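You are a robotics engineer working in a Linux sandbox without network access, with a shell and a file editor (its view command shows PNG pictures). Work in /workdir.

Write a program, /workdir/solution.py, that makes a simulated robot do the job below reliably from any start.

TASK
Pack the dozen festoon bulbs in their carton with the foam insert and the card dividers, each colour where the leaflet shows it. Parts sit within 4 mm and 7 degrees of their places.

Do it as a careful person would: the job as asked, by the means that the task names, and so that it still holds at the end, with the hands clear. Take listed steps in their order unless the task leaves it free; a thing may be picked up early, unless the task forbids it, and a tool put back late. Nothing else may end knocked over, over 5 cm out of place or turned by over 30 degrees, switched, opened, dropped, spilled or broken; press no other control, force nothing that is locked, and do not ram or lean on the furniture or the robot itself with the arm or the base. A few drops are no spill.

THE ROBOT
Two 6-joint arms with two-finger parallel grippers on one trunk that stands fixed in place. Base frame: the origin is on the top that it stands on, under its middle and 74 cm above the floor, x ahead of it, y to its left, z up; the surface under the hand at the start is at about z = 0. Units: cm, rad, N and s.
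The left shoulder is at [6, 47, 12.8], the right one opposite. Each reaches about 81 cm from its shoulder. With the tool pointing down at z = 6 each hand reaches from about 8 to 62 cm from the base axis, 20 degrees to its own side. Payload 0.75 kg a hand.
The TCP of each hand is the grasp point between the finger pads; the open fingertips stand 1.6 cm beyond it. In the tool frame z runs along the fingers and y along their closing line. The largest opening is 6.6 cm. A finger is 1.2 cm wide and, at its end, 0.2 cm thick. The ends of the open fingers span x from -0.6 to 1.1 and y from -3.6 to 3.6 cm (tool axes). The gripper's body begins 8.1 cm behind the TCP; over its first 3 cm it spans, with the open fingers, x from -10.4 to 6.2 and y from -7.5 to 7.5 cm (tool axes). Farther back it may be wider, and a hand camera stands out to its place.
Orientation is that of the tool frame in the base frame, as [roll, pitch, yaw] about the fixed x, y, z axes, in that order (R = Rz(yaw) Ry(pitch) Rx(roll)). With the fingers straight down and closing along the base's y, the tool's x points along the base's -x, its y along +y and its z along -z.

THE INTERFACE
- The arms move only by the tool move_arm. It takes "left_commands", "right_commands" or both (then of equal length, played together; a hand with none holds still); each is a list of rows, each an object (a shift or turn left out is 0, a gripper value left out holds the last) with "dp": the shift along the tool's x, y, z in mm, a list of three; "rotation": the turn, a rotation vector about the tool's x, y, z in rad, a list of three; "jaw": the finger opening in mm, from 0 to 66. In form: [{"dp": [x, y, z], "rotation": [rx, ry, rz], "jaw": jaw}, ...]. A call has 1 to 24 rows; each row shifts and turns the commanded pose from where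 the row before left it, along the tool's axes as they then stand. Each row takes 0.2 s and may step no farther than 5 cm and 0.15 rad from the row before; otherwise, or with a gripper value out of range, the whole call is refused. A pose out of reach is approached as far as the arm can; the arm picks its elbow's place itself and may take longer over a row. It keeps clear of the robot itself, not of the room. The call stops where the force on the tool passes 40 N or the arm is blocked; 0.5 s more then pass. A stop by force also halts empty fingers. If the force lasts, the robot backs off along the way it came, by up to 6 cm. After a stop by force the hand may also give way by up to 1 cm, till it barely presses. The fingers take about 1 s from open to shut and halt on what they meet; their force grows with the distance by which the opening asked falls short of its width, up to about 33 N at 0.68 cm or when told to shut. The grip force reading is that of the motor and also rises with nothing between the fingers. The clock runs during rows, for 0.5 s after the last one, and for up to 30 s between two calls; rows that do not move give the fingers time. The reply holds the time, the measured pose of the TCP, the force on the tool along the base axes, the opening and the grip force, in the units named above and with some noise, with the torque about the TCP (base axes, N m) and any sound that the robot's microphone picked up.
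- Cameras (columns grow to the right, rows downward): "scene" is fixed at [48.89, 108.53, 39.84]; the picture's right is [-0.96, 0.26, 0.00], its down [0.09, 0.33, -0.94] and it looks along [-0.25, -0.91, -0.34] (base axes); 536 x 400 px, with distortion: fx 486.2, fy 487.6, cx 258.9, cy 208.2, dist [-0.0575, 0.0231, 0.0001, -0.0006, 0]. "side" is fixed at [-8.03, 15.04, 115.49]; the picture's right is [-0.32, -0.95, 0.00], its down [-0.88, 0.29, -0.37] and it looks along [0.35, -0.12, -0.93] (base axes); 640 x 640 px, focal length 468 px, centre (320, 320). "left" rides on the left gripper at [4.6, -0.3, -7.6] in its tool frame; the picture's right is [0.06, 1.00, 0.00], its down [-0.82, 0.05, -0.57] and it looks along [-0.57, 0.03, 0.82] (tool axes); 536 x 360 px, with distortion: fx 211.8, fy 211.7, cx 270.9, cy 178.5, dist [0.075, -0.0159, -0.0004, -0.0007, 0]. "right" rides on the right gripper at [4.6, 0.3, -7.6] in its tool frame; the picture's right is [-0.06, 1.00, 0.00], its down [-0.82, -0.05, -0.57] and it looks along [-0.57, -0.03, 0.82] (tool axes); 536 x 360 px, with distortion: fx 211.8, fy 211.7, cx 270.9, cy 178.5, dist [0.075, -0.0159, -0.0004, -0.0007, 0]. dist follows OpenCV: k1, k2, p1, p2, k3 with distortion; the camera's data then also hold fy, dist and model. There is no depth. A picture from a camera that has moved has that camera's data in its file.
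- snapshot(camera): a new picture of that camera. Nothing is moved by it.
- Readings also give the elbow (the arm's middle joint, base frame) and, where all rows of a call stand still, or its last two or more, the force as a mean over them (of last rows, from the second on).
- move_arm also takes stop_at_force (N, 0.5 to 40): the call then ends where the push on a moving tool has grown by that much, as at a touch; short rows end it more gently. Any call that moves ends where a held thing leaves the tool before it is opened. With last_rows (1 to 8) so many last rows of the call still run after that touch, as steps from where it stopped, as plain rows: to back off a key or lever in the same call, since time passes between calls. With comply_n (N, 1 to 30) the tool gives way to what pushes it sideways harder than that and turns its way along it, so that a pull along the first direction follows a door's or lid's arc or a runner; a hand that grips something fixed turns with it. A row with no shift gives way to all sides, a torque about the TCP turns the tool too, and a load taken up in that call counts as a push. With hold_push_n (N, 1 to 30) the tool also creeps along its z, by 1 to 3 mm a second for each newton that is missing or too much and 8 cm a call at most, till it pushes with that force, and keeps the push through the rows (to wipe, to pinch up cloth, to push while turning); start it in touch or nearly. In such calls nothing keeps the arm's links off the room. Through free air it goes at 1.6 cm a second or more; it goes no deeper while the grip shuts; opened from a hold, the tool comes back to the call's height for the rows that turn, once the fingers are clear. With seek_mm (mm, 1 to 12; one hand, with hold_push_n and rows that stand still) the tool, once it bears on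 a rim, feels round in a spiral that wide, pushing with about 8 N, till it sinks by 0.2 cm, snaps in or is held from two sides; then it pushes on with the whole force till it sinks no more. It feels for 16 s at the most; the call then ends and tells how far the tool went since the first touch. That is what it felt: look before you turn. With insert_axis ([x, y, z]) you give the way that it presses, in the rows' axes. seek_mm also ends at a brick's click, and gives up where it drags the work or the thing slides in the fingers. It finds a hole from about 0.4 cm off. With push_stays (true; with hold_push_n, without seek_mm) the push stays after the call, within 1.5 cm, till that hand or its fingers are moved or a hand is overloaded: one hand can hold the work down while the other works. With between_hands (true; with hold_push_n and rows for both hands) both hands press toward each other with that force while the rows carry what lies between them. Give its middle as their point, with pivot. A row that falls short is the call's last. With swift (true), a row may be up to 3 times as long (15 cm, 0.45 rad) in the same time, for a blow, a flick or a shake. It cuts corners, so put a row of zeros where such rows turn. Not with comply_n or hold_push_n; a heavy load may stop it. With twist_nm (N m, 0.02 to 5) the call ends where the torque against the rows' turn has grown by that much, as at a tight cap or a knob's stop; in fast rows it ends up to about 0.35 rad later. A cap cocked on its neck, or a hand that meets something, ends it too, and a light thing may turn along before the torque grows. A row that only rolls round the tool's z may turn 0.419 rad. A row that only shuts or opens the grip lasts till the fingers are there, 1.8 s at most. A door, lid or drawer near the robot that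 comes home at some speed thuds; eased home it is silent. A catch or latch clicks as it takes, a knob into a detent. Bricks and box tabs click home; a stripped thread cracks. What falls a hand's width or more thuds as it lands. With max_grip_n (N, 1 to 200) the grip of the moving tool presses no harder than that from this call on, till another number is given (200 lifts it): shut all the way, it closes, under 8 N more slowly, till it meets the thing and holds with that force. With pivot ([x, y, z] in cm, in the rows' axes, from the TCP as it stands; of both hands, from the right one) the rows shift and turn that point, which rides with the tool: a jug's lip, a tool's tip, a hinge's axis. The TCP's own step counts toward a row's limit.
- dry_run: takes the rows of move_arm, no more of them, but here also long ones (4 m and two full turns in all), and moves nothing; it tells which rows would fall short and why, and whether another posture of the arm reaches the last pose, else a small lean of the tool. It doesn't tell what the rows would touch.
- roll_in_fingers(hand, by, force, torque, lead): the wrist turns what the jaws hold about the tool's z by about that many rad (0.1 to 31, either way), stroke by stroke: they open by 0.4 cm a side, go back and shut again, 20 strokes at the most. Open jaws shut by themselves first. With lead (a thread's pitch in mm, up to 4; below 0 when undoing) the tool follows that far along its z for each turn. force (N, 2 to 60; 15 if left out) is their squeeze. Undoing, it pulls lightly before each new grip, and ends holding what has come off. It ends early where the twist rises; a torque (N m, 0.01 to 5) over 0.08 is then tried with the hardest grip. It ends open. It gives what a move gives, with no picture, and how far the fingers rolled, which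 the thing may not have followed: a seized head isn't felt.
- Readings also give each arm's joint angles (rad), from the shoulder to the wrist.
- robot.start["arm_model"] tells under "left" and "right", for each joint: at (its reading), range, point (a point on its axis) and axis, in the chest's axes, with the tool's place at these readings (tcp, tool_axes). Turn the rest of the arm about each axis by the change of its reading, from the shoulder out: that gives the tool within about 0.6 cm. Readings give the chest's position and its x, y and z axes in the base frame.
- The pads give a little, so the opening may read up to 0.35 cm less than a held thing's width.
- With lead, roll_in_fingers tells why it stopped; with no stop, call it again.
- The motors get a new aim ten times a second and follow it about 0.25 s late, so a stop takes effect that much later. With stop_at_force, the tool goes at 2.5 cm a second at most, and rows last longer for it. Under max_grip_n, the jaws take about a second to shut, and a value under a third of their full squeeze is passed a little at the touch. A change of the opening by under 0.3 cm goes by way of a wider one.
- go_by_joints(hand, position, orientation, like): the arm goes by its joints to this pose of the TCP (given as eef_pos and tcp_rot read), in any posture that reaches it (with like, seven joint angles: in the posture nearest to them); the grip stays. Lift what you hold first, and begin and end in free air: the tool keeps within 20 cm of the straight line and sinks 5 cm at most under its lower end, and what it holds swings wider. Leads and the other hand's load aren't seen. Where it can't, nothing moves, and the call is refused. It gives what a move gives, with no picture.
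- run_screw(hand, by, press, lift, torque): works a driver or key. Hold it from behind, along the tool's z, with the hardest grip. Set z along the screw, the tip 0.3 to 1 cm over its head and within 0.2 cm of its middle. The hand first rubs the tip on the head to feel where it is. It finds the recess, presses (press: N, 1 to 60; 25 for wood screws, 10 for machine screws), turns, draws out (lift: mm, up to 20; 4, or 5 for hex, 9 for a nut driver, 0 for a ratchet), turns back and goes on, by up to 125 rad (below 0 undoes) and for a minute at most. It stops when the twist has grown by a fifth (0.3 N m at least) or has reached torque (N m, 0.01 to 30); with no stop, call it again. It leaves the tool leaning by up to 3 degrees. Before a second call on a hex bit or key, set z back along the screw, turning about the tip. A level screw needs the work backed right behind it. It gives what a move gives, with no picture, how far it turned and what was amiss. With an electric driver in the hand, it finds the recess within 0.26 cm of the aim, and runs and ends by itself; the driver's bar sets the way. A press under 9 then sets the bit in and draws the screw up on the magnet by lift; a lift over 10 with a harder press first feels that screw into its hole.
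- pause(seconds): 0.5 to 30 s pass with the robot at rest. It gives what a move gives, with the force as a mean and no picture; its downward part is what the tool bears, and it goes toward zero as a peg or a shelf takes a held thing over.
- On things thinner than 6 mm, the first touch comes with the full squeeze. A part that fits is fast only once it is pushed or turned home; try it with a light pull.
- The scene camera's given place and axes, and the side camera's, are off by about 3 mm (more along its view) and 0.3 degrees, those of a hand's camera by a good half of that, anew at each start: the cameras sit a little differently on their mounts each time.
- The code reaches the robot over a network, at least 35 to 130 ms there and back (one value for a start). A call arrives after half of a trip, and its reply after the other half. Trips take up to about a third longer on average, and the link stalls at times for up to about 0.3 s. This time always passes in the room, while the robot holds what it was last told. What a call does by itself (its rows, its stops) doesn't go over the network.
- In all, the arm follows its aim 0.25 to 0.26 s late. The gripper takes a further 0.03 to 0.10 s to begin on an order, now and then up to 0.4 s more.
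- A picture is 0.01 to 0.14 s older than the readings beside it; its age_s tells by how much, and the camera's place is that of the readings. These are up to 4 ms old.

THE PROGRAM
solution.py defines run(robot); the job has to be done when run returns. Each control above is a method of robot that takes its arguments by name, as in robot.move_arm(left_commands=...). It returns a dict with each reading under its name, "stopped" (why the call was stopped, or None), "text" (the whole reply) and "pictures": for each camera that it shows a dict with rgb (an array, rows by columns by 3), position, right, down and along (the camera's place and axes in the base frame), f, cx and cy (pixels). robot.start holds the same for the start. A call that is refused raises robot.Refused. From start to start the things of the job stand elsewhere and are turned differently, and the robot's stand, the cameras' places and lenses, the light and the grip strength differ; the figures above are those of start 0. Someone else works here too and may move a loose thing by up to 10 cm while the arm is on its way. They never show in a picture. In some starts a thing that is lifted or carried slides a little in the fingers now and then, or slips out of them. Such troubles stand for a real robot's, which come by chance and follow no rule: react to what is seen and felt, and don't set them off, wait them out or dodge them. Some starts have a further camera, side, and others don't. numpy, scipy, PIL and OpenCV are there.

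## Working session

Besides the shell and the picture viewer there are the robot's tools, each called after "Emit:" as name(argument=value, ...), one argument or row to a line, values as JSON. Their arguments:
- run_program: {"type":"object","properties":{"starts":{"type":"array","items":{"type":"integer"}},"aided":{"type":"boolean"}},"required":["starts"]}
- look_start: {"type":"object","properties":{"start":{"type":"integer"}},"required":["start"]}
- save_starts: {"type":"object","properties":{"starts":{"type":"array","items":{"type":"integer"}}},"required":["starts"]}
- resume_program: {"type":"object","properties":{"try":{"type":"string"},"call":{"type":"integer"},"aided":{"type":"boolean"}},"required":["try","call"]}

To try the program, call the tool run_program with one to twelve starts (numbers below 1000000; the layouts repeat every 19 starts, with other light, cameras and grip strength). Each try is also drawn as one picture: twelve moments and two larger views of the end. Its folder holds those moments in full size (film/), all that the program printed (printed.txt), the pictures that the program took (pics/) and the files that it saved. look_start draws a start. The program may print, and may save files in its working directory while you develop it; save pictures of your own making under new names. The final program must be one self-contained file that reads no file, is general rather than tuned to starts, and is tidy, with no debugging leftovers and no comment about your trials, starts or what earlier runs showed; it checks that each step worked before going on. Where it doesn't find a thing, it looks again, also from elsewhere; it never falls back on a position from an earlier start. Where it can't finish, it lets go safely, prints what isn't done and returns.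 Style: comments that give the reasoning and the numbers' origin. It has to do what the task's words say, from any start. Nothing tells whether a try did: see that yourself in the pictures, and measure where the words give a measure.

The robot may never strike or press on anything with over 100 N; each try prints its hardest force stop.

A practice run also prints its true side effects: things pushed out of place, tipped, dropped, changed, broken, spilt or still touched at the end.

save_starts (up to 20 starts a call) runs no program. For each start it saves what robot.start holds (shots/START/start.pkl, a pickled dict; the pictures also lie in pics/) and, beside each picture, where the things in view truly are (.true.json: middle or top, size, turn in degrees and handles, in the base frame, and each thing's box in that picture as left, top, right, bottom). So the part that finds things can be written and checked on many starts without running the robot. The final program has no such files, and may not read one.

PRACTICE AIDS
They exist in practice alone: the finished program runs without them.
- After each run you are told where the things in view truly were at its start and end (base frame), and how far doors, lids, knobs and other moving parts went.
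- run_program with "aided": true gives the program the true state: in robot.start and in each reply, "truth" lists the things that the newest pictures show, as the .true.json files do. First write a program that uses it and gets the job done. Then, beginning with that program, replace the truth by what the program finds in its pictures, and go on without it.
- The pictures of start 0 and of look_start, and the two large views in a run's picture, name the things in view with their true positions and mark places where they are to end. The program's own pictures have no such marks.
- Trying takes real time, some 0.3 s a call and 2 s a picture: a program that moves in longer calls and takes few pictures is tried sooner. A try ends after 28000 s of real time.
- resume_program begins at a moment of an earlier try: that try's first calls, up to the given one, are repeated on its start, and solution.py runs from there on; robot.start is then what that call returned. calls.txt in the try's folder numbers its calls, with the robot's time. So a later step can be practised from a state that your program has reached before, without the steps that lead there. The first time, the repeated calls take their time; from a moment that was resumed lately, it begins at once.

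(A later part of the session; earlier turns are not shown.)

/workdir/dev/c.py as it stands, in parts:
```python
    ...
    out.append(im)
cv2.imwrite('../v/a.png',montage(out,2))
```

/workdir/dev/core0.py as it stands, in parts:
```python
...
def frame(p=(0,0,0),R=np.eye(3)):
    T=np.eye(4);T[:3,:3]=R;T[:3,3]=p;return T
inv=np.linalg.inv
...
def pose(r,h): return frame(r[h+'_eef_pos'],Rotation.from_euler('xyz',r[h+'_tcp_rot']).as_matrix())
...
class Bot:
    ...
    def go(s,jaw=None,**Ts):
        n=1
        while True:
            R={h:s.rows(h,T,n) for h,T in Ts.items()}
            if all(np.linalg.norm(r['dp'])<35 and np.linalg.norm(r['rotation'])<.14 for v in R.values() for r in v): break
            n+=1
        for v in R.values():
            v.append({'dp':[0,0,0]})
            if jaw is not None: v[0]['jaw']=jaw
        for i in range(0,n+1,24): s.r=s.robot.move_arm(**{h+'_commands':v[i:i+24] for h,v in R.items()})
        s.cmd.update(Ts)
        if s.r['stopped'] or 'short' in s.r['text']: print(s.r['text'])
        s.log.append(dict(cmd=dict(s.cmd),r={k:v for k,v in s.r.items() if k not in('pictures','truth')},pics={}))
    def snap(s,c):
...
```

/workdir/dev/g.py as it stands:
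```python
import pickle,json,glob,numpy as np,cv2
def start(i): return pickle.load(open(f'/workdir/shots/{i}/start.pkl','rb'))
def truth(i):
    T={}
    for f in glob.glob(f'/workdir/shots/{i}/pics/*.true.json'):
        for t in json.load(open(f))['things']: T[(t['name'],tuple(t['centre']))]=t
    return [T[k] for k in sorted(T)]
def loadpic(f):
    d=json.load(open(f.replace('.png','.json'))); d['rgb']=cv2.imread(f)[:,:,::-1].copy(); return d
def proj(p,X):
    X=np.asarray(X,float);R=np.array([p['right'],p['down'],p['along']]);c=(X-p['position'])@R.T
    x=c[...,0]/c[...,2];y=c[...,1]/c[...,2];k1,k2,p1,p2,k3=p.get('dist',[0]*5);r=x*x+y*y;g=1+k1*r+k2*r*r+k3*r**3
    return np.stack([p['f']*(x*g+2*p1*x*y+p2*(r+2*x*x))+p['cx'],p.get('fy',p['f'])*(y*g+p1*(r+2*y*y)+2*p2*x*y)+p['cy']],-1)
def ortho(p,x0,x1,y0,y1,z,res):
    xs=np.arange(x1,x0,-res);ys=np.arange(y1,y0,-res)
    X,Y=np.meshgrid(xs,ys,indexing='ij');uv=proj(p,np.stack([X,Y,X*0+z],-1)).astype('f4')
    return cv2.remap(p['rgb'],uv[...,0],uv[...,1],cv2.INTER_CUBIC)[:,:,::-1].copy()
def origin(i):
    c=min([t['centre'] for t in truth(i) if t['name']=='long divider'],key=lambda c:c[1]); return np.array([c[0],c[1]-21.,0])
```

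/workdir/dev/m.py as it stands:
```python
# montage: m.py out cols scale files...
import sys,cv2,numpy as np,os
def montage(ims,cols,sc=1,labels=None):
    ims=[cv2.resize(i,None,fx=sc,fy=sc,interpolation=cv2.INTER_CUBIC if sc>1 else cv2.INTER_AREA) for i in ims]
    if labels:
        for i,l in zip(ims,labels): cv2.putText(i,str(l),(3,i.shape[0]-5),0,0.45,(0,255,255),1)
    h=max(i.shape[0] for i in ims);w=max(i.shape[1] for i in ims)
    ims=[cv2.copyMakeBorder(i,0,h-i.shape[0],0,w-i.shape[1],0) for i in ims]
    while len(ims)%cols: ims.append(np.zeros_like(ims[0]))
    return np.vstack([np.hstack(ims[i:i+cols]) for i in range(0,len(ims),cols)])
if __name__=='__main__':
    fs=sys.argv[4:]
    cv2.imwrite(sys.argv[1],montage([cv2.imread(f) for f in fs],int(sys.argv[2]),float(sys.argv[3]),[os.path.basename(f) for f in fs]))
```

```bash
cd /workdir; cat runs/006_start1/printed.txt
```

```text
{'dp': [0, 0, 0]}
[[ 0.1  0.1  0.2  0.2  0.3  0.5]
 [ 0.1  0.2  0.3  0.4  0.5  0.5]
 [ 0.   0.   0.   0.   0.   0. ]
 [-0.  -0.  -0.  -0.  -0.  -0. ]
 [-0.  -0.  -0.  -0.  -0.  -0. ]
 [-0.  -0.  -0.  -0.  -0.  -0. ]
 [ 5.4  5.9  4.3  5.   4.4  5. ]
 [-4.  -4.4 -3.8 -3.9 -2.9 -2.9]
 [ 0.6  0.   0.5  0.8  0.   0. ]]
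{'rotation': [0, 0, 0.002]}
[[ 0.6  0.5  0.2  0.3  0.3  0.4  0.2  0.2  0.3  0.3  0.9  0.9  0.9  1.   0.7  0.7]
 [ 0.5  0.6  0.4  0.5  0.6  0.7  0.6  0.7  0.9  1.   1.4  1.4  1.5  1.5  1.4  1.4]
 [ 0.   0.   0.3  0.3  0.3  0.3  0.6  0.6  0.6  0.6  0.6  0.5  0.5  0.5  0.5  0.5]
 [-0.  -0.   0.9  0.9  0.9  0.9  1.9  1.9  0.7  0.7 -0.3  1.6  1.6  1.6  1.6  1.6]
 [-0.  -0.  -4.  -4.  -4.  -4.  -5.  -5.  -5.  -5.  -4.  -3.  -3.  -3.  -5.  -5. ]
 [-0.  -0.   6.   6.   6.   6.  13.  13.  14.  14.  18.  23.  23.  23.  23.  24. ]
 [ 3.8  4.3  6.   5.6  6.3  5.9  6.1  5.4  6.3  5.3  1.9  5.6  5.2  5.6  5.   4.8]
 [-2.8 -2.9 -3.4 -3.  -3.3 -3.  -3.4 -3.  -3.3 -3.5 -0.5 -3.6 -2.9 -2.8 -2.3 -2.9]
 [ 0.2  1.2  1.2  1.1  1.7  1.6  2.1  1.1  1.1  1.2 -1.6  0.9  1.6  1.3  0.7  0.8]]
{'rotation': [0, 0.002, 0]}
[[ 0.9  0.9  1.   1.   1.   2.1  2.   1.9  1.5  1.3  1.3  1.2  1.3  2.4  2.2  2.3]
 [ 1.5  1.6  1.6  1.5  1.5  1.6  1.6  1.6  1.5  1.4  1.8  2.   2.   2.4  2.3  2.4]
 [ 0.4  0.3  0.2 -0.1 -0.3 -1.1 -1.3 -1.5 -1.8 -2.  -2.2 -2.3 -2.5 -4.5 -4.8 -4.8]
 [ 0.4  0.4  0.4  0.4  0.4  1.5  0.4  2.6  2.6  2.6  4.5  4.5  4.6  4.4  4.4  4.4]
 [-5.  -5.  -5.  -5.  -5.   2.  -0.   0.   0.   0.   2.   2.   2.  10.   8.  10. ]
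 [30.  30.  30.  30.  30.  30.  30.  30.  30.  28.  30.  30.  28.  30.  30.  30. ]
 [ 1.1  1.5 -1.  -0.6  0.1 -2.6 -3.3 -2.5 -2.5 -1.7 -1.5 -1.4 -0.8 -4.3 -4.7 -3.1]
 [-0.6 -0.8  0.1  0.  -0.1  2.  -0.2  0.1  1.5  0.2  0.9  0.6  0.5  2.1  2.1  1.4]
 [-2.2 -1.5 -3.  -2.3 -2.3 -2.2 -2.2 -3.2 -2.2 -2.2 -1.6 -2.1 -1.4 -2.9 -2.9 -2.3]]
{'dp': [0, 0.3, 0]}
[[ 2.2  2.2  2.2  2.1  2.1  2.1  2.2  1.9  1.9  1.6  1.5  1.6  1.1  1.1  1.1 -0.  -0.  -0.   0.1  0.2]
 [ 2.4  2.3  2.3  2.4  2.5  2.5  2.6  3.2  3.2  3.6  3.4  3.5  4.9  5.   5.1  6.1  6.2  6.3  6.8  6.9]
 [-5.  -5.1 -5.1 -5.1 -5.1 -5.1 -5.  -5.2 -5.2 -5.2 -5.1 -5.  -5.2 -5.1 -5.1 -4.6 -4.6 -4.5 -4.6 -4.5]
 [ 4.4  4.5  4.5  4.4  4.4  4.4  4.5  4.4  4.4  4.4  4.4  4.4  4.4  4.4  4.4  4.4  4.4  4.4  4.4  4.4]
 [10.  10.  10.  10.  10.  10.  10.  10.  10.  10.  10.  10.  10.  12.  12.  12.  12.  12.  12.  12. ]
 [30.  28.  28.  30.  30.  30.  28.  30.  30.  30.  30.  30.  30.  30.  30.  28.  28.  28.  28.  28. ]
 [-2.2 -1.9 -1.2  0.1  0.  -0.1  0.6 -0.8 -1.  -0.8 -0.1  1.   0.4  0.8  0.7  0.9  1.4  0.3  2.3  2.1]
 [ 0.7  1.3  0.4 -1.4 -1.4 -0.3 -0.1  0.5  0.  -0.2 -0.9 -0.5 -1.1 -1.4 -1.2 -0.7 -1.5 -0.5 -2.5 -2.1]
 [-1.6 -1.4  0.   1.4  0.4 -0.1  0.1 -0.1 -0.3  0.6  0.7  0.8  0.2  0.5 -0.2  0.8  0.8  0.3  1.9  2.3]]
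{'dp': [0, 2, 0]}
[[ 0.2  0.  -0.4 -0.3 -0.9 -1.2 -0.9 -1.2 -0.4 -1.1 -0.9 -0.9]
 [ 8.4 11.1 12.2 14.  15.5 18.5 20.3 21.9 24.1 25.9 27.5 29.6]
 [-3.8 -2.4 -2.5 -1.6 -1.3 -0.5  1.   0.9  1.9  1.2  1.3  1. ]
 [ 2.3  1.1  2.3  0.   0.  -1.  -3.  -3.  -3.  -3.1 -1.1 -1. ]
 [16.  19.  19.  22.  22.  26.  29.9 29.9 32.9 30.9 30.9 31. ]
 [29.  28.  28.  30.  30.  28.  28.1 28.1 28.1 30.1 30.  28. ]
 [ 3.4  4.4  4.6  3.7  5.6  5.8  6.3  5.9  6.   4.7  5.4  6. ]
 [-2.1 -2.4 -3.  -2.8 -2.9 -3.2 -3.3 -4.2 -3.2 -2.5 -3.  -3.8]
 [ 0.4  1.7  0.4  1.6  0.7  0.5  1.2  0.6  1.5 -0.9  0.3  0.5]]
[[-0.2  0.2 -0.4  0.8 -0.   1.1 -0.2  0.1 -1.  -0.9 -2.8 -0.7]
 [31.1 31.3 31.1 31.6 31.8 32.4 31.8 32.7 32.5 33.1 32.2 32.9]
 [15.   3.4 14.6  4.6 15.   4.5 15.1  2.7 13.8  2.  11.9  1.9]
 [ 4.3 -3.1  4.3 -3.1  4.4 -3.1  4.4 -3.   5.4 -1.   8.5 -1.1]
 [19.  34.9 18.  34.9 17.  35.9 15.  32.9 14.  30.   9.1 31. ]
 [28.  28.1 28.  28.1 26.  28.1 27.  28.1 27.  29.  27.  29. ]
 [ 4.3  0.1  2.8  1.1  3.9  0.   2.9  0.1  4.  -0.2  2.   0.6]
 [-2.2 -0.5 -1.7 -0.3 -1.8 -0.2 -1.9 -0.2 -1.3 -0.1 -1.4  0. ]
 [ 1.  -4.5  2.5 -4.6  2.2 -4.7  1.9 -3.6  2.3 -3.8  2.5 -4.1]]
```

```bash
cd /workdir
python3 dev/m.py v/a.png 3 1 $(ls runs/005_start1/pics/*left.png | sed -n '3p;8p;20p;21p;23p;26p') $(ls runs/005_start10/pics/*right.png | sed -n '3p;8p;29p;30p;32p;35p')
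```

```text
(no output)
```

View /workdir/v/a.png

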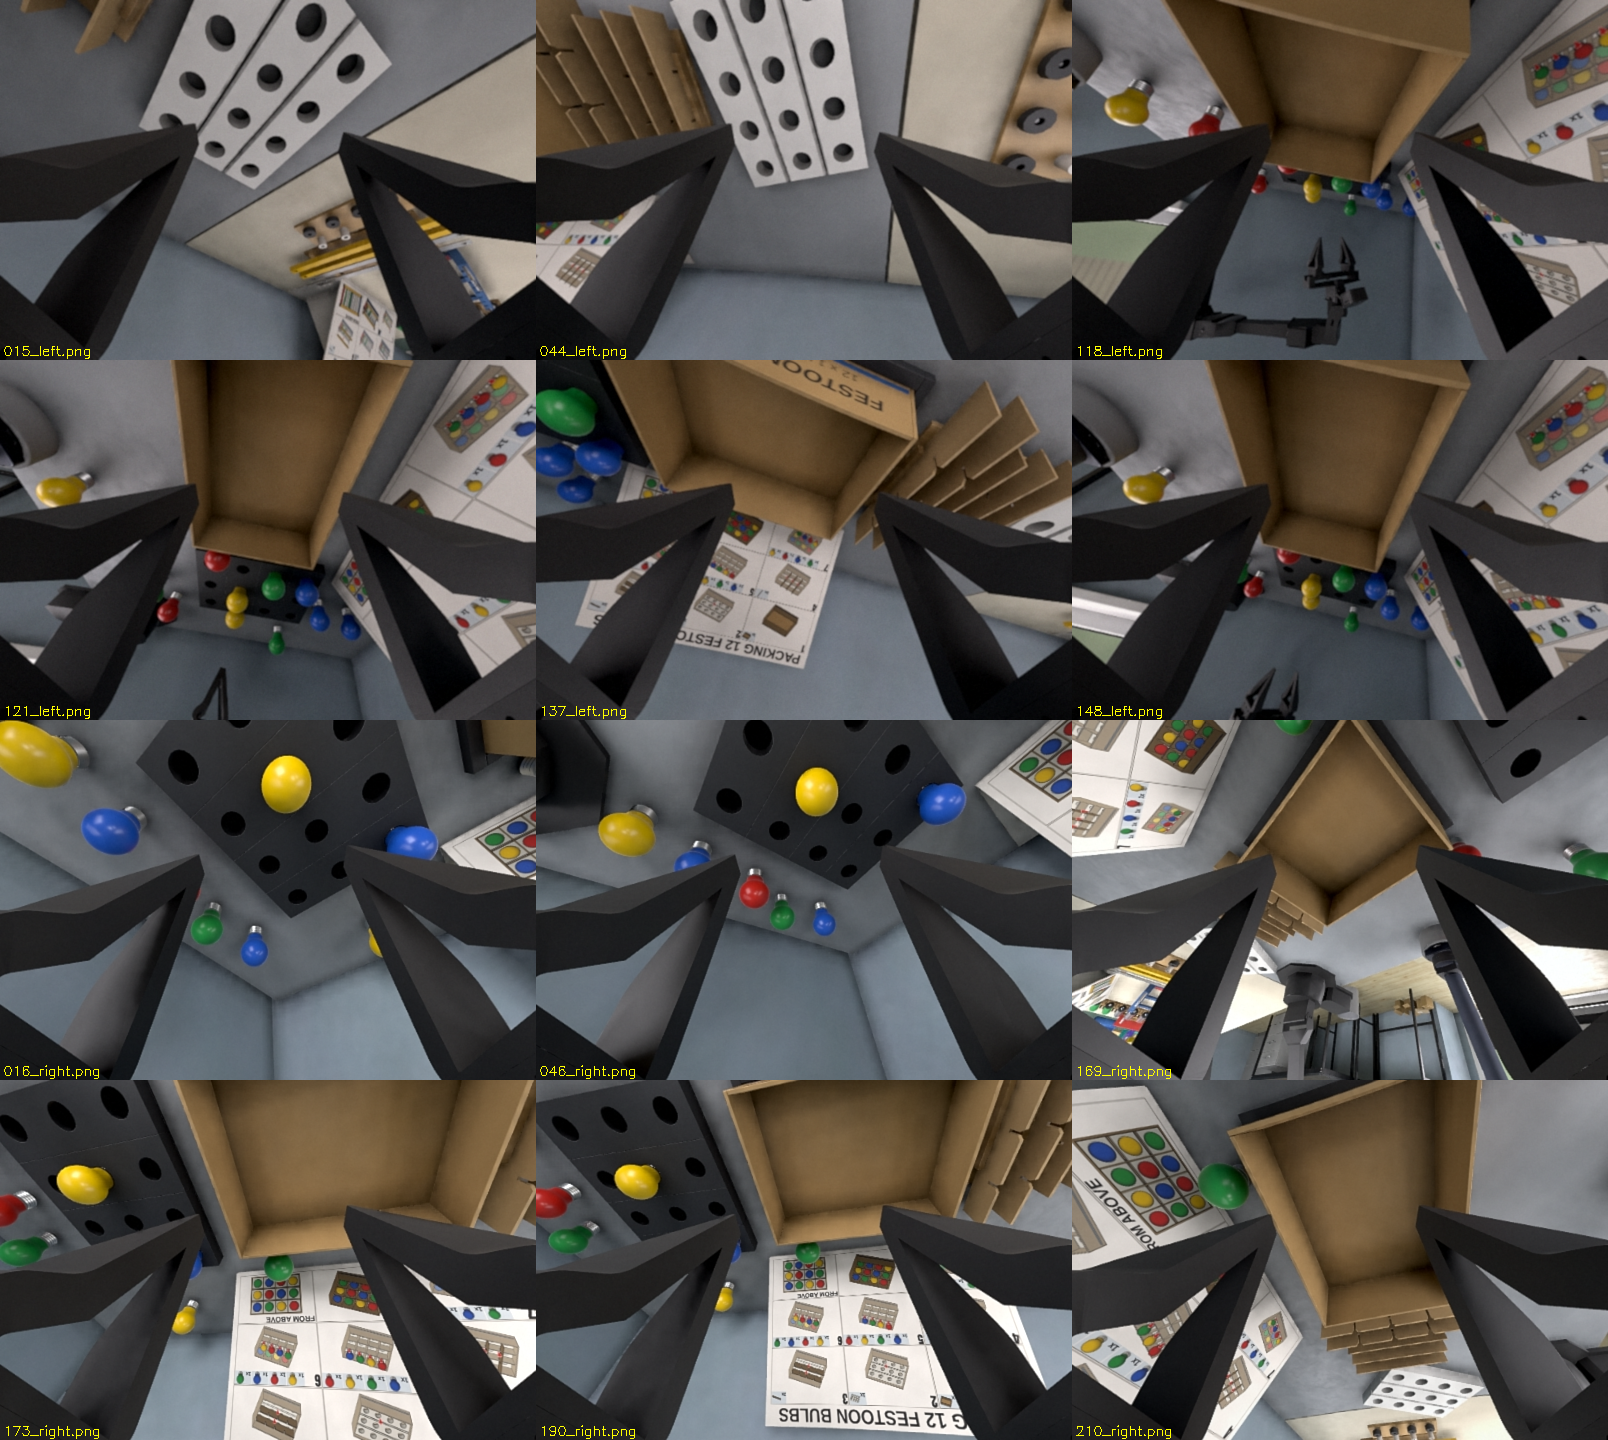

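```bash
cd /workdir/dev; cat > e.py <<'E'
from g import *
from m import montage
# finger look: closed/open fingers, zoom
ims=[]
for i,h in [(3,'left'),(9,'right')]:
    p=start(i)['pictures'][h];im=p['rgb'][:,:,::-1]
    im=(255*(im/255.)**.5).astype('u1');im=cv2.resize(im,None,fx=2,fy=2,interpolation=cv2.INTER_CUBIC)
    for k in range(0,536,50): cv2.putText(im,'|%d'%k,(2*k,10),0,.4,(0,0,255))
    for k in range(0,360,50): cv2.putText(im,'_%d'%k,(0,2*k),0,.4,(0,0,255))
    ims.append(im)
cv2.imwrite('../v/a.png',montage(ims,1))
from core0 import *
np.set_printoptions(precision=4,suppress=True)
for h in ('left','right'):
  X=[]
  for i in range(38):
    s=start(i);p=s['pictures'][h];X.append(inv(pose(s,h))@frame(p['position'],np.array([p['right'],p['down'],p['along']]).T))
  print(np.mean(X,0)[:3],np.std(X,0).max())
print([ (start(i)['pictures']['left']['cx'],start(i)['pictures']['left']['dist'][0]) for i in range(4)])
E
python3 e.py
```

```text
[[ 0.0598 -0.8168 -0.5739  4.6469]
 [ 0.9982  0.0488  0.0347 -0.2827]
 [-0.0003 -0.5749  0.8182 -7.7021]] 0.04321380277845319
[[-0.0597 -0.8166 -0.5741  4.6516]
 [ 0.9982 -0.0489 -0.0342  0.2873]
 [-0.0001 -0.5752  0.8181 -7.7282]] 0.09485281707624757
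[(270.9, np.float64(0.075)), (270.9, np.float64(0.075)), (270.9, np.float64(0.075)), (270.9, np.float64(0.075))]
```

View /workdir/v/a.png

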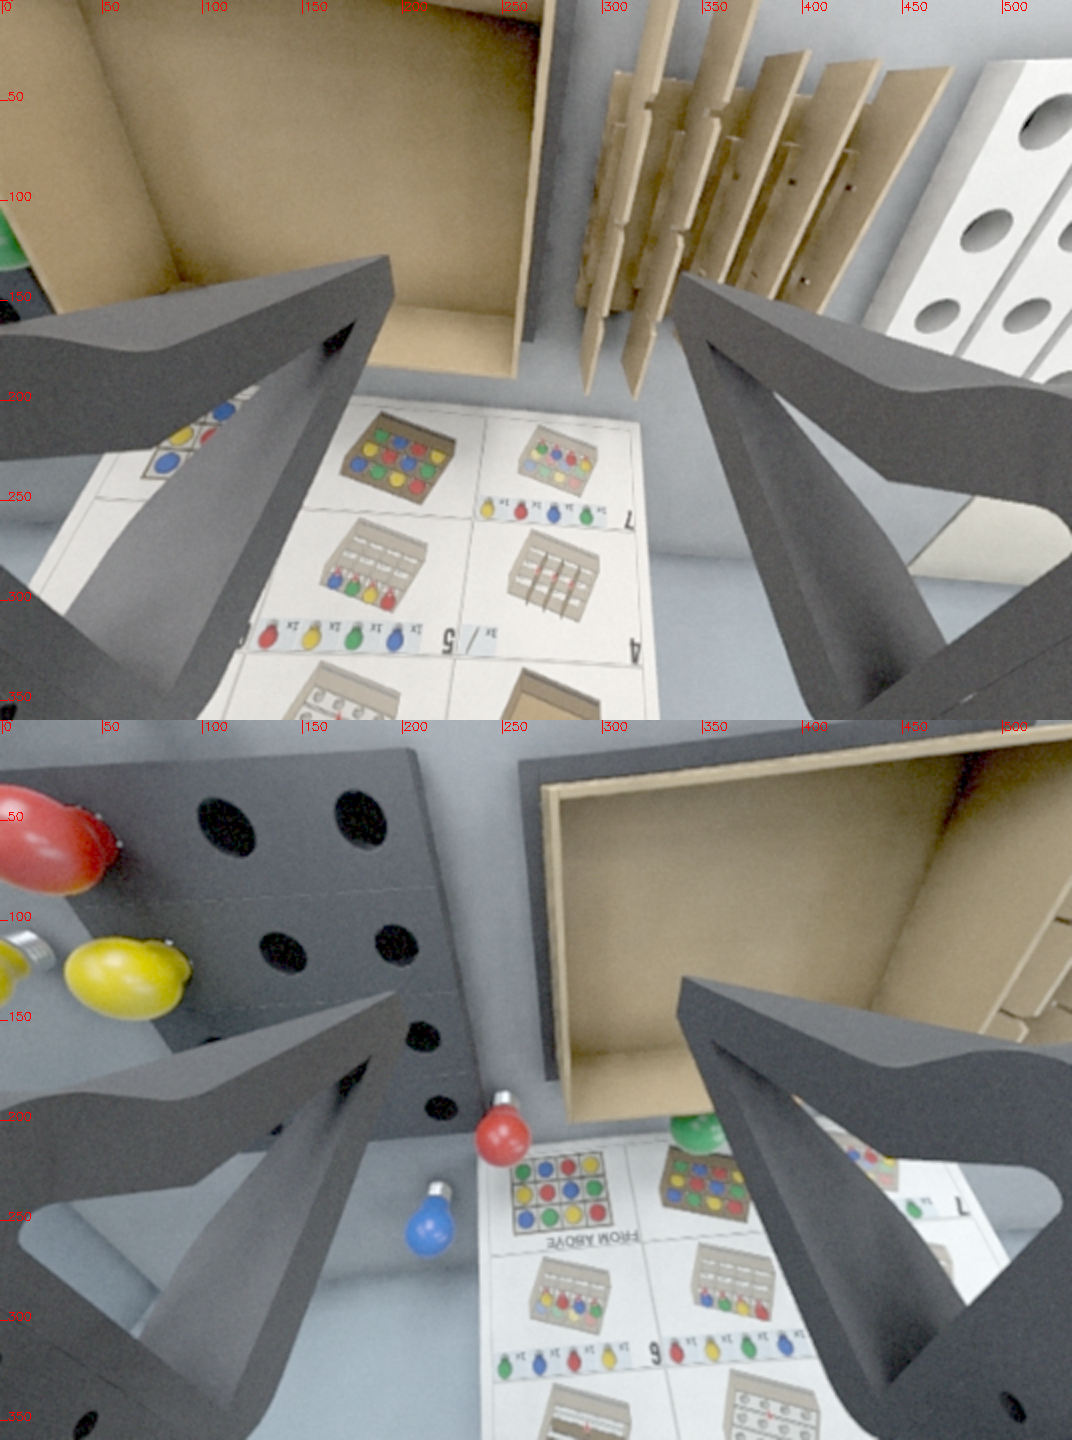

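```bash
cd /workdir; cat > src/10_geometry.py <<'E'

# ---------------------------------------------------------------------------
# Geometry. Poses are 4 x 4 matrices; lengths are in cm, angles in rad.
# ---------------------------------------------------------------------------

X, Y, Z = np.eye(3)
inv, norm = np.linalg.inv, np.linalg.norm


def rot(vector):
    return cv2.Rodrigues(np.asarray(vector, float))[0]


def frame(position=(0, 0, 0), axes=np.eye(3)):
    pose = np.eye(4)
    pose[:3, :3], pose[:3, 3] = axes, position
    return pose


def small_move(six):
    """The pose made by a shift and a rotation vector."""
    return frame(six[:3], rot(six[3:]))


def six_of(pose):
    return np.r_[pose[:3, 3], Rotation.from_matrix(pose[:3, :3]).as_rotvec()]


def apply(pose, points):
    return np.asarray(points, float) @ pose[:3, :3].T + pose[:3, 3]


def raised(pose, height):
    return frame(Z * height) @ pose


def unit(vectors):
    return vectors / np.maximum(norm(vectors, axis=-1, keepdims=True), 1e-9)


def wrap(angle):
    return (angle + np.pi) % (2 * np.pi) - np.pi


def angle_between(a, b):
    return float(np.arccos(np.clip(unit(a) @ unit(b), -1, 1)))


def turn_onto(a, b):
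    """The smallest rotation that lays direction a on direction b."""
    return rot(unit(np.cross(a, b)) * angle_between(a, b))
E
cat > src/20_edges.py <<'E'


# ---------------------------------------------------------------------------
# Edge models and how they are laid on a picture
# ---------------------------------------------------------------------------

# How an edge looks from its inner side: brown card, brighter than what lies
# beyond it (foam, paper, the tray round its holes), or darker (the fingers).
CARD, BRIGHT, DARK = range(3)


class Shape:
    """Points along a thing's edges, and the boxes and balls with which it hides others."""

    def __init__(self):
        # A row: point, normals of the two faces that meet there, look, length it stands for.
        self.edges = np.zeros((0, 11))
        self.boxes, self.balls = [], []

    def _add(self, points, face, other, look, length):
        rows = np.zeros((len(points), 11))
        rows[:, :3], rows[:, 3:6], rows[:, 6:9] = points, face, other
        rows[:, 9], rows[:, 10] = look, length / len(points)
        self.edges = np.vstack([self.edges, rows])

    def line(self, a, b, face, other, look):
        a, b = np.array(a, float), np.array(b, float)
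        count = int(norm(b - a) / 0.2) + 1
        steps = (np.arange(count)[:, None] + 0.5) / count
        self._add(a + steps * (b - a), face, other, look, norm(b - a))

    def rectangle(self, low, high, z, look, hole=False):
        for axis, along in ((0, 1), (1, 0)):
            for side, sign in ((low, -1), (high, 1)):
                a, b = np.array([*low[:2], z], float), np.array([*high[:2], z], float)
                a[axis] = b[axis] = side[axis]
                self.line(a, b, Z, np.eye(3)[axis] * (-sign if hole else sign), look)

    def hole(self, centre, radius):
        turn = np.arange(40) * np.pi / 20
        out = np.c_[np.cos(turn), np.sin(turn), 0 * turn]
        self._add(centre + radius * out, Z, -out, BRIGHT, 2 * np.pi * radius)

    def box(self, low, high):
        # Shrunk a little, so that a box does not hide its own near edges.
        self.boxes.append((np.array(low) + 0.03, np.array(high) - 0.03))

    def hides(self, eye, points):
        """Which of the points (all in this shape's frame) it hides from the eye."""
        rays = points - eye + 1e-9
        hidden = np.zeros(len(points), bool)
        for low, high in self.boxes:
            a, b = (low - eye) / rays, (high - eye) / rays
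            enter, leave = np.minimum(a, b).max(1), np.maximum(a, b).min(1)
            hidden |= (enter < leave) & (enter < 1) & (leave > 0)
        for centre, radius in self.balls:
            share = np.clip(rays @ (centre - eye) / (rays * rays).sum(1), 0, 1)
            hidden |= norm(eye + share[:, None] * rays - centre, axis=1) < radius
        return hidden


class View:
    """A picture with its lens."""

    def __init__(self, picture):
        self.rgb = cv2.GaussianBlur(np.asarray(picture["rgb"], np.float32), (0, 0), 0.6)
        self.slopes = [cv2.Sobel(self.rgb, cv2.CV_32F, 1 - k, k) / 8 for k in (0, 1)]
        self.focal = np.array([picture["f"], picture.get("fy", picture["f"])])
        self.centre = np.array([picture["cx"], picture["cy"]]) - 0.5  # to pixel indices
        self.dist = np.array(picture.get("dist", np.zeros(5)), float)
        axes = np.array([picture[k] for k in ("right", "down", "along")], float).T
        self.told = frame(picture["position"], Rotation.from_matrix(axes).as_matrix())
        self.free = np.ones(self.rgb.shape[:2], np.uint8)  # 0 where the own fingers are
        height, width = self.free.shape
        corners = self.rays(np.array([[0, 0], [width, 0], [0, height], [width, height]]))
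        self.widest = 1.1 * (1 / corners[:, 2] ** 2 - 1).max()

    def project(self, points):
        """Pixels of points given in the camera's frame."""
        depth = np.maximum(points[..., 2], 0.05)
        x, y = points[..., 0] / depth, points[..., 1] / depth
        k1, k2, p1, p2, k3 = self.dist
        r2 = x * x + y * y
        near = np.minimum(r2, self.widest)  # the polynomial folds back outside the picture
        gain, skew = 1 + near * (k1 + near * (k2 + near * k3)), near / np.maximum(r2, 1e-9)
        u = x * gain + skew * (2 * p1 * x * y + p2 * (r2 + 2 * x * x))
        v = y * gain + skew * (p1 * (r2 + 2 * y * y) + 2 * p2 * x * y)
        return np.stack([u, v], -1) * self.focal + self.centre

    def rays(self, pixels):
        flat = ((np.asarray(pixels, float) - self.centre) / self.focal).reshape(-1, 1, 2)
        flat = cv2.undistortPoints(flat, np.eye(3), self.dist).reshape(-1, 2)
        return unit(np.c_[flat, np.ones(len(flat))])

    def inside(self, pixels, margin=3):
        size = np.array(self.free.shape[::-1])
        return ((pixels > margin) & (pixels < size - 1 - margin)).all(-1)

    def shows(self, pixels):
        return self.inside(pixels) & (sample(self.free, pixels) > 0)


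def sample(image, pixels):
    """The image at these pixels, which may come in an array of any shape."""
    flat = np.clip(pixels, -9, 9999).astype(np.float32).reshape(-1, 2)
    padded = np.zeros((len(flat) // 1024 + 1, 1024, 2), np.float32)  # remap limits the width
    padded.reshape(-1, 2)[:len(flat)] = flat
    values = cv2.remap(image, padded, None, cv2.INTER_LINEAR, borderMode=cv2.BORDER_REPLICATE)
    return values.reshape(-1, *image.shape[2:])[:len(flat)].reshape(*pixels.shape[:-1], *image.shape[2:])


def ramp(value, zero, one):
    return np.clip((value - zero) / (one - zero), 0, 1)


def cardness(rgb):
    """0 to 1: how much a colour is that of the card, whose red : green : blue is about 1 : 0.75 : 0.45."""
    red = rgb[..., 0] + 4
    green, blue = (rgb[..., 1] + 4) / red, (rgb[..., 2] + 4) / red
    return ramp(blue, 0.8, 0.68) * ramp(blue, 0.15, 0.25) * ramp(green, 0.45, 0.55) * ramp(green, 1.0, 0.92)


def visible_edges(view, shapes, poses, index, spacing):
    """The edge points of one shape that the camera sees, some `spacing` pixels apart.

    Gives the points (shape's frame), their pixels, the outward normals in the picture, their
    look, and whether each lies on an outline. `poses` are in the camera's frame.
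    """
    edges, pose = shapes[index].edges, poses[index]
    points = apply(pose, edges[:, :3])
    face, other = edges[:, 3:6] @ pose[:3, :3].T, edges[:, 6:9] @ pose[:3, :3].T
    look = edges[:, 9]
    face_on, other_on = (face * unit(points)).sum(1) < -0.03, (other * unit(points)).sum(1) < -0.03
    pixels = view.project(points)
    along = (view.project(points + 0.01 * np.cross(face, other)) - pixels) / 0.01
    outward = view.project(points + 0.01 * np.where(face_on[:, None], other, face)) - pixels
    normals = unit(along[:, ::-1] * [1, -1])
    normals *= np.sign((normals * outward).sum(1))[:, None]
    keep = (face_on | (other_on & (look == CARD))) & (points[:, 2] > 1) & view.inside(pixels)
    keep &= view.shows(pixels) | (look == DARK)
    run = np.cumsum(np.where(keep, norm(along, axis=1) * edges[:, 10], 0)) // spacing
    keep = np.flatnonzero(keep & (np.diff(run, prepend=0) > 0))
    for shape, place in zip(shapes, poses):
        back = inv(place)
        keep = keep[~shape.hides(back[:3, 3], apply(back, points[keep]))]
    return edges[keep, :3], pixels[keep], normals[keep], look[keep], (face_on != other_on)[keep]


def edge_candidates(view, pixels, normals, look, outline, reach):
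    """Steps in colour across each expected edge: their offsets, and how well each suits its look."""
    offsets = np.arange(-reach - 2, reach + 3)
    line = pixels[:, None] + offsets[:, None] * normals[:, None]
    across = normals[:, None, ::-1] * [1, -1]
    rgb, gx, gy = (sum(sample(image, line + k * across) for k in (-1.5, 0, 1.5)) / 3
                   for image in (view.rgb, *view.slopes))
    nx, ny = normals[:, 0, None, None], normals[:, 1, None, None]
    slope = gx * nx + gy * ny
    size, askew = norm(slope, axis=2), norm(gx * ny - gy * nx, axis=2)[:, 2:-2]
    before, step, after = size[:, 1:-3], size[:, 2:-2], size[:, 3:-1]
    peak = (step > before) & (step >= after) & view.inside(line[:, 2:-2], 2)
    peak &= view.shows(line[:, 2:-2]) | (look == DARK)[:, None]
    where = offsets[2:-2] + 0.5 * (after - before) / np.maximum(2 * step - before - after, 1e-6) * peak
    inner, outer, falls = rgb[:, :-4], rgb[:, 4:], slope[:, 2:-2].sum(2) < 0
    contrast = step / (rgb[:, 2:-2].mean(2) + 25)
    card_in, card_out = cardness(inner), cardness(outer)
    # Card against card shows only by its cut edge, which catches more light than the sides.
    on_card = card_in * np.maximum(outline[:, None] * (1 - card_out), card_out * np.where(falls, 0.7, 0.15))
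    suits = np.where((look == CARD)[:, None], on_card * ramp(contrast, 0.012, 0.05),
                     (1 - card_in) * (falls == (look == BRIGHT)[:, None]) * ramp(contrast, 0.02, 0.12))
    suits = suits * peak * ramp(askew / (step + 1e-6), 0.7, 0.3)
    best = np.argsort(-suits, axis=1)[:, :2 + reach // 8]
    return np.take_along_axis(where, best, 1), np.take_along_axis(suits, best, 1)


def settle(slopes, where, suits, starts, widths):
    """Expectation-maximisation of edge offsets = slopes @ z, with z ~ N(0, 1) beforehand.

    Many starts are followed at once while the width within which a step counts as the edge
    shrinks; the worse half is dropped at each width. Gives the best z, its information matrix
    and how well each edge point was met.
    """
    z, size = starts, slopes.shape[1]
    outer = (slopes[:, :, None] * slopes[:, None, :]).reshape(len(slopes), -1)
    for width in widths:
        for _ in range(3):
            miss = where - (z @ slopes.T)[:, :, None]
            weight = suits * np.exp(-0.5 * (miss / width) ** 2)
            met = weight.max(2)
            weight /= weight.sum(2, keepdims=True) + 0.15  # 0.15: the edge may be hidden
            # Neighbouring points err alike, so each counts for a half.
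            weight *= 0.5 / width ** 2
            info = (weight.sum(2) @ outer).reshape(-1, size, size) + np.eye(size)
            z = np.linalg.solve(info, ((weight * where).sum(2) @ slopes)[..., None])[..., 0]
        order = np.argsort((z * z).sum(1) - np.log(met + 0.15).sum(1))
        z = z[order[:max(len(z) // 2, 1)]]
    return z[0], info[order[0]], met[order[0]]


def align(view, shapes, poses_at, mean, cov):
    """Correct a Gaussian estimate so that the shapes' edges lie on those of the picture.

    poses_at(state) gives each shape's pose in the camera's frame. Returns the new mean and
    covariance and, for each shape, how many of its edge points were met and were in view.
    """
    def twists(state):
        poses = poses_at(state)
        return np.concatenate([six_of(back[k] @ poses[k]) for k in used])

    used = [k for k, shape in enumerate(shapes) if len(shape.edges)]
    back = [inv(pose) for pose in poses_at(mean)]
    # Only the few directions of the state that move these shapes are searched.
    spread, axes = np.linalg.eigh(cov)
    root = axes[:, spread > 1e-12] * np.sqrt(spread[spread > 1e-12])
    effect = np.array([twists(mean + 1e-3 * column) * 1e3 for column in root.T]).T
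    _, sizes, ways = np.linalg.svd(effect, full_matrices=False)
    basis = root @ ways[sizes > 1e-4].T
    z, info = np.zeros(basis.shape[1]), np.eye(basis.shape[1])
    tally = np.zeros((len(shapes), 2))
    for stage in range(3):
        state = mean + basis @ z
        poses = poses_at(state)
        nudged = [poses_at(state + 1e-3 * column) for column in basis.T]
        parts = []
        for k in used:
            points, pixels, normals, look, outline = visible_edges(view, shapes, poses, k, 5 if stage else 8)
            moved = np.array([view.project(apply(other[k], points)) - pixels for other in nudged])
            parts.append((pixels, normals, look, outline, (moved * normals).sum(2).T * 1e3, np.full(len(look), k)))
        pixels, normals, look, outline, slopes, owner = (np.concatenate(part) for part in zip(*parts))
        if len(pixels) < 8:
            return mean, cov, tally * 0
        if stage == 0:
            doubt = np.percentile(norm(slopes, axis=1), 90)  # in pixels
            reach = int(np.clip(3 * doubt + 3, 6, 48))
            starts = np.random.default_rng(0).normal(size=(int(np.clip(25 * doubt, 32, 400)), len(z)))
            starts[0] = 0
            widths = np.geomspace(np.clip(doubt / 2, 1.5, 6), 1.2, 5)
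        else:
            reach, starts, widths = 6, z[None], (2, 1.3, 0.9) if stage == 1 else (0.9, 0.7)
        where, suits = edge_candidates(view, pixels, normals, look, outline, reach)
        z, info, met = settle(slopes, where + (slopes @ z)[:, None], suits, starts, widths)
    for k in used:
        tally[k] = (met[owner == k] > 0.12).sum(), (owner == k).sum()
    return mean + basis @ z, cov - basis @ (np.eye(len(z)) - inv(info)) @ basis.T, tally
E
cat > src/00_head.py <<'E'
"""Pack twelve festoon bulbs: foam insert, long dividers, short dividers, then the bulbs."""

import itertools

import cv2
import numpy as np
from scipy.spatial.transform import Rotation

E
cat > dev/lib0.py <<'E'
from g import *
from m import montage
import core0
for f in ['00_head','10_geometry','20_edges']: exec(open(f'/workdir/src/{f}.py').read())
np.set_printoptions(precision=3,suppress=True,linewidth=170)
def draw(view,shapes,poses,sc=2):
    im=cv2.resize(view.rgb[:,:,::-1].clip(0,255).astype('u1'),None,fx=sc,fy=sc,interpolation=cv2.INTER_CUBIC)
    for k,s in enumerate(shapes):
        if not len(s.edges): continue
        P,px,n,look,ol=visible_edges(view,shapes,poses,k,5)
        if not len(P): continue
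        w,su=edge_candidates(view,px,n,look,ol,6);m=(su*np.exp(-.5*(w/.7)**2)).max(1)
        for p,a in zip(px,m): cv2.circle(im,tuple((((p+.5)*sc-.5)*16).astype(int).tolist()),14,(0,255,0) if a>.12 else (255,0,255),-1,cv2.LINE_AA,4)
    return im
E
cat > dev/f.py <<'E'
from lib0 import *
# rough finger points on the pad plane, and leaflet corners from fixed cameras
p=start(3)['pictures']['left'];v=View(p);C=inv(core0.pose(start(3),'left'))@v.told
for px,y in [((193,128),-3.3),((195,148),-3.3),((105,345),-3.3),((342,136),3.3),((336,158),3.3),((405,358),3.3)]:
    r=v.rays([px])[0]@C[:3,:3].T;print(C[:3,3]+r*(y-C[1,3])/r[1])
log=pickle.load(open('../runs/005_start1/log.pkl','rb'))
for h in('left','right'):
    A=np.array([six_of(inv(core0.pose(l['r'],h))@View(l['pics'][h]).told) for l in log if l['pics']]);print(A.mean(0),A.std(0))
obs={0:[(179,198),(353,153)],1:[(23,234),(153,60),(240,169),(143,321)],2:[(103,224),(268,128)],3:[(186,156),(339,162)],13:[(226,96),(422,117)],15:[(192,132),(402,96)],12:[(117,269),(216,202),None,(176,374)]}
for k in range(4):
    A=np.zeros((3,3));b=np.zeros(3);n=0
    for i,o in obs.items():
        if k<len(o) and o[k]:
            v=View(start(i)['pictures']['side']);r=v.rays([o[k]])[0]@v.told[:3,:3].T;M=np.eye(3)-np.outer(r,r);A+=M;c=v.told[:3,3]-origin(i);b+=M@c;n+=1
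    print(np.linalg.solve(A,b) if n>1 else c-r*(c[2]-.3)/r[2])
E
cd dev; python3 f.py
```

```text
[ 1.034 -3.3    0.664]
[ 0.204 -3.3    0.506]
[-0.9   -3.3   -5.966]
[0.612 3.3   1.717]
[-0.57   3.3    1.699]
[-1.824  3.3   -5.802]
[ 4.622 -0.308 -7.675 -0.489 -0.462  1.459] [0.048 0.025 0.023 0.001 0.001 0.001]
[ 4.613  0.343 -7.702 -0.468 -0.497  1.574] [0.065 0.035 0.025 0.001 0.001 0.001]
[33.711 25.756 25.533]
[ 34.359 -16.314  25.065]
[ 17.832 -20.523   0.3  ]
[ 28.481  18.417 -20.031]
```

```bash
cd /workdir/dev; cat > fit0.py <<'E'
from lib0 import *
import sys,os
D=dict(cx=.5,cy=3.,ox=9.65,oy=12.7,wall=.4,rim=8.5,pitch=6.1,hr=1.45,gw=.25,fl=12.1,fw=9.05,tz=2.2,tr=1.4,tx=13.6,ty=10.8,lx=17.8,ly=3.,lz=.3,ltilt=.95,lw=22.5,lh=31.,lyaw=0,dt=.15,dz1=6.2,dz2=5.2)
if os.path.exists('dims.pkl'): D.update(pickle.load(open('dims.pkl','rb')))
def shapes(D):
    d=type('d',(),D);s=Shape();c=np.array([d.cx,d.cy,0]);o=np.array([d.ox,d.oy,0]);i=o-[d.wall,d.wall,0];up=Z*d.rim
    s.rectangle(c-o,c+o,d.rim,CARD);s.rectangle(c-i,c+i,d.rim,CARD,True)
    s.box(c-o,c+[-i[0],o[1],d.rim]);s.box(c-o,c+[o[0],-i[1],d.rim]);s.box(c+[i[0],-o[1],0],c+o+up);s.box(c+[-o[0],i[1],0],c+o+up)
    for a in(-1,1):
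        for b in(-1,1): s.line(c+o*[a,b,0]+Z*2.5,c+o*[a,b,0]+up,X*a,Y*b,CARD)
    for k in range(5):
        L,z=(12.1,d.dz1) if k<2 else (9.05,d.dz2);y=21+3.6*k
        s.rectangle([-L,y-d.dt],[L,y+d.dt],z,CARD);s.box([-L,y-d.dt,0],[L,y+d.dt,z])
        for a in(-1,1):
            for b in(-1,1): s.line([a*L,y+b*d.dt,.8],[a*L,y+b*d.dt,z],X*a,Y*b,CARD)
    for x in(-8.7,-1.9,4.9,11.7):
        for y in(-19.8,-27,-34.2): s.hole(np.array([x,y,d.tz]),d.tr)
    l=Shape();l.rectangle([0,-d.lw],[d.lh,d.lw],0,BRIGHT);T=frame([d.lx,d.ly,d.lz],rot(Z*d.lyaw)@rot(-Y*d.ltilt))
    e=l.edges;e[:,:3]=apply(T,e[:,:3]);e[:,3:6]=e[:,3:6]@T[:3,:3].T;e[:,6:9]=e[:,6:9]@T[:3,:3].T;s.edges=np.vstack([s.edges,e])
    f=Shape();f.box([-d.fl,-d.fw,0],[d.fl,d.fw,2.5])
    for a,b in[(-d.fw,-d.pitch/2-d.gw),(-d.pitch/2+d.gw,d.pitch/2-d.gw),(d.pitch/2+d.gw,d.fw)]: f.rectangle([-d.fl,a],[d.fl,b],2.5,BRIGHT)
    for a in range(4):
        for b in range(3): f.hole(np.array([(a-1.5)*d.pitch,(b-1)*d.pitch,2.5]),d.hr)
    return [s,f]
def mask(v):
    for P in([[0,150],[205,112],[212,150],[120,360],[0,360]],[[536,150],[335,112],[328,150],[400,360],[536,360]]): cv2.fillPoly(v.free,[np.array(P)],0)
data=[]
for run,st in[('005_start1',1),('005_start10',10)]:
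    fo=[t for t in truth(st) if 'foam' in t['name']][0];W=[frame(origin(st)),frame([*fo['centre'][:2],0],rot(Z*np.radians(fo['yaw'])))]
    for l in pickle.load(open(f'../runs/{run}/log.pkl','rb')):
        for h,p in l['pics'].items(): data.append(dict(st=st,h=h,p=p,W=W,r=l['r']))
if __name__=='__main__':
  S=shapes(D);ims=[];out=[]
  for n,d in enumerate(data):
    v=View(d['p']);hand=d['h'] in('left','right')
    if hand: mask(v)
    piv=frame([0,-.5,8.9]) if hand else frame()
    def poses(x):
        C=inv(v.told@piv@small_move(x[:6])@inv(piv));return [C@d['W'][0],C@d['W'][1]@small_move([x[6],x[7],0,0,0,x[8]])]
    sd=np.r_[[.5]*3,[.05 if hand else .005]*3,.03,.03,.005]
    m,c,t=align(v,S,poses,np.zeros(9),np.diag(sd**2))
    out.append((m,c,t))
    if n%7==0: print(n,d['st'],d['h'],m[:3],np.degrees(m[3:6]).round(1),t.ravel())
    if n%13==0: ims.append(draw(v,S,poses(m),1))
  pickle.dump(out,open('fit0.pkl','wb'));cv2.imwrite('../v/a.png',montage(ims,3))
E
time python3 fit0.py
```

```text
0 1 left [-0.085 -0.033  0.121] [-1.1 -0.4 -1.2] [ 49.  51. 354. 357.]
7 1 right [-0.478 -0.21   0.473] [-3.5 -1.5  1.3] [202. 382.  25.  89.]
14 1 left [ 0.255 -0.125  0.237] [-1.2  1.7  0.1] [241. 262. 376. 378.]
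21 1 right [ 0.071 -0.003  0.831] [-3.  -3.   1.6] [221. 429.  46. 117.]
28 1 left [-0.036 -0.162  0.034] [0.7 2.2 0. ] [166. 282. 404. 432.]
35 1 right [-1.058 -0.805  1.634] [0.8 7.5 3.7] [ 78. 179.   0.   0.]
42 1 left [0.657 0.795 0.878] [ 0.5  1.2 -0.1] [161. 279.   0.   0.]
49 1 right [-0.065 -0.522  0.703] [-4.3  0.2  2.8] [124. 245.   0.   0.]
56 1 left [-0.08   0.479  0.73 ] [-0.6  0.7 -0.7] [247. 372.   0.   0.]
63 1 right [-0.42   0.639  0.617] [1.6 0.8 4.6] [165. 361.   0.   0.]
70 1 left [ 0.114 -0.033  0.121] [-0.7  1.8  0.4] [122. 171. 380. 390.]
77 10 right [-1.115 -0.453  0.708] [ 1.2 -0.7  2.3] [141. 215.   0.   0.]
84 10 side [-1.288  0.308  0.219] [ 0.1  0.4 -0.2] [368. 608. 230. 289.]
91 10 right [ 0.003 -0.164  1.127] [-1.4 -3.8  0.3] [125. 175.   0.   0.]
98 10 left [ 0.469  0.381 -0.214] [-2.2 -0.4  2.4] [ 50. 117. 347. 349.]
105 10 right [-1.211 -1.498  0.284] [-0.8 -1.6  2.6] [111. 220.   0.   0.]
112 10 left [ 0.44  -0.314 -0.121] [1.6 0.4 2.6] [  0.   0. 333. 334.]
119 10 right [-0.638 -0.506  0.861] [-0.1  1.2  4.6] [153. 275.  25.  69.]
126 10 left [ 2.005 -0.29   0.118] [-1.4 -5.6 -2.7] [156. 281.   0.   0.]
133 10 right [ 0.034 -0.223  0.752] [-1.6 -3.2  0.9] [104. 116.   0.   0.]
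140 10 left [-0.108 -0.249  0.045] [1.9 0.4 3.1] [  0.   0. 329. 336.]
147 10 right [-1.139 -0.321  0.059] [ 2.4 -1.2  2.1] [329. 492. 158. 165.]
real	0m21.705s
user	0m41.937s
sys	0m0.698s
```

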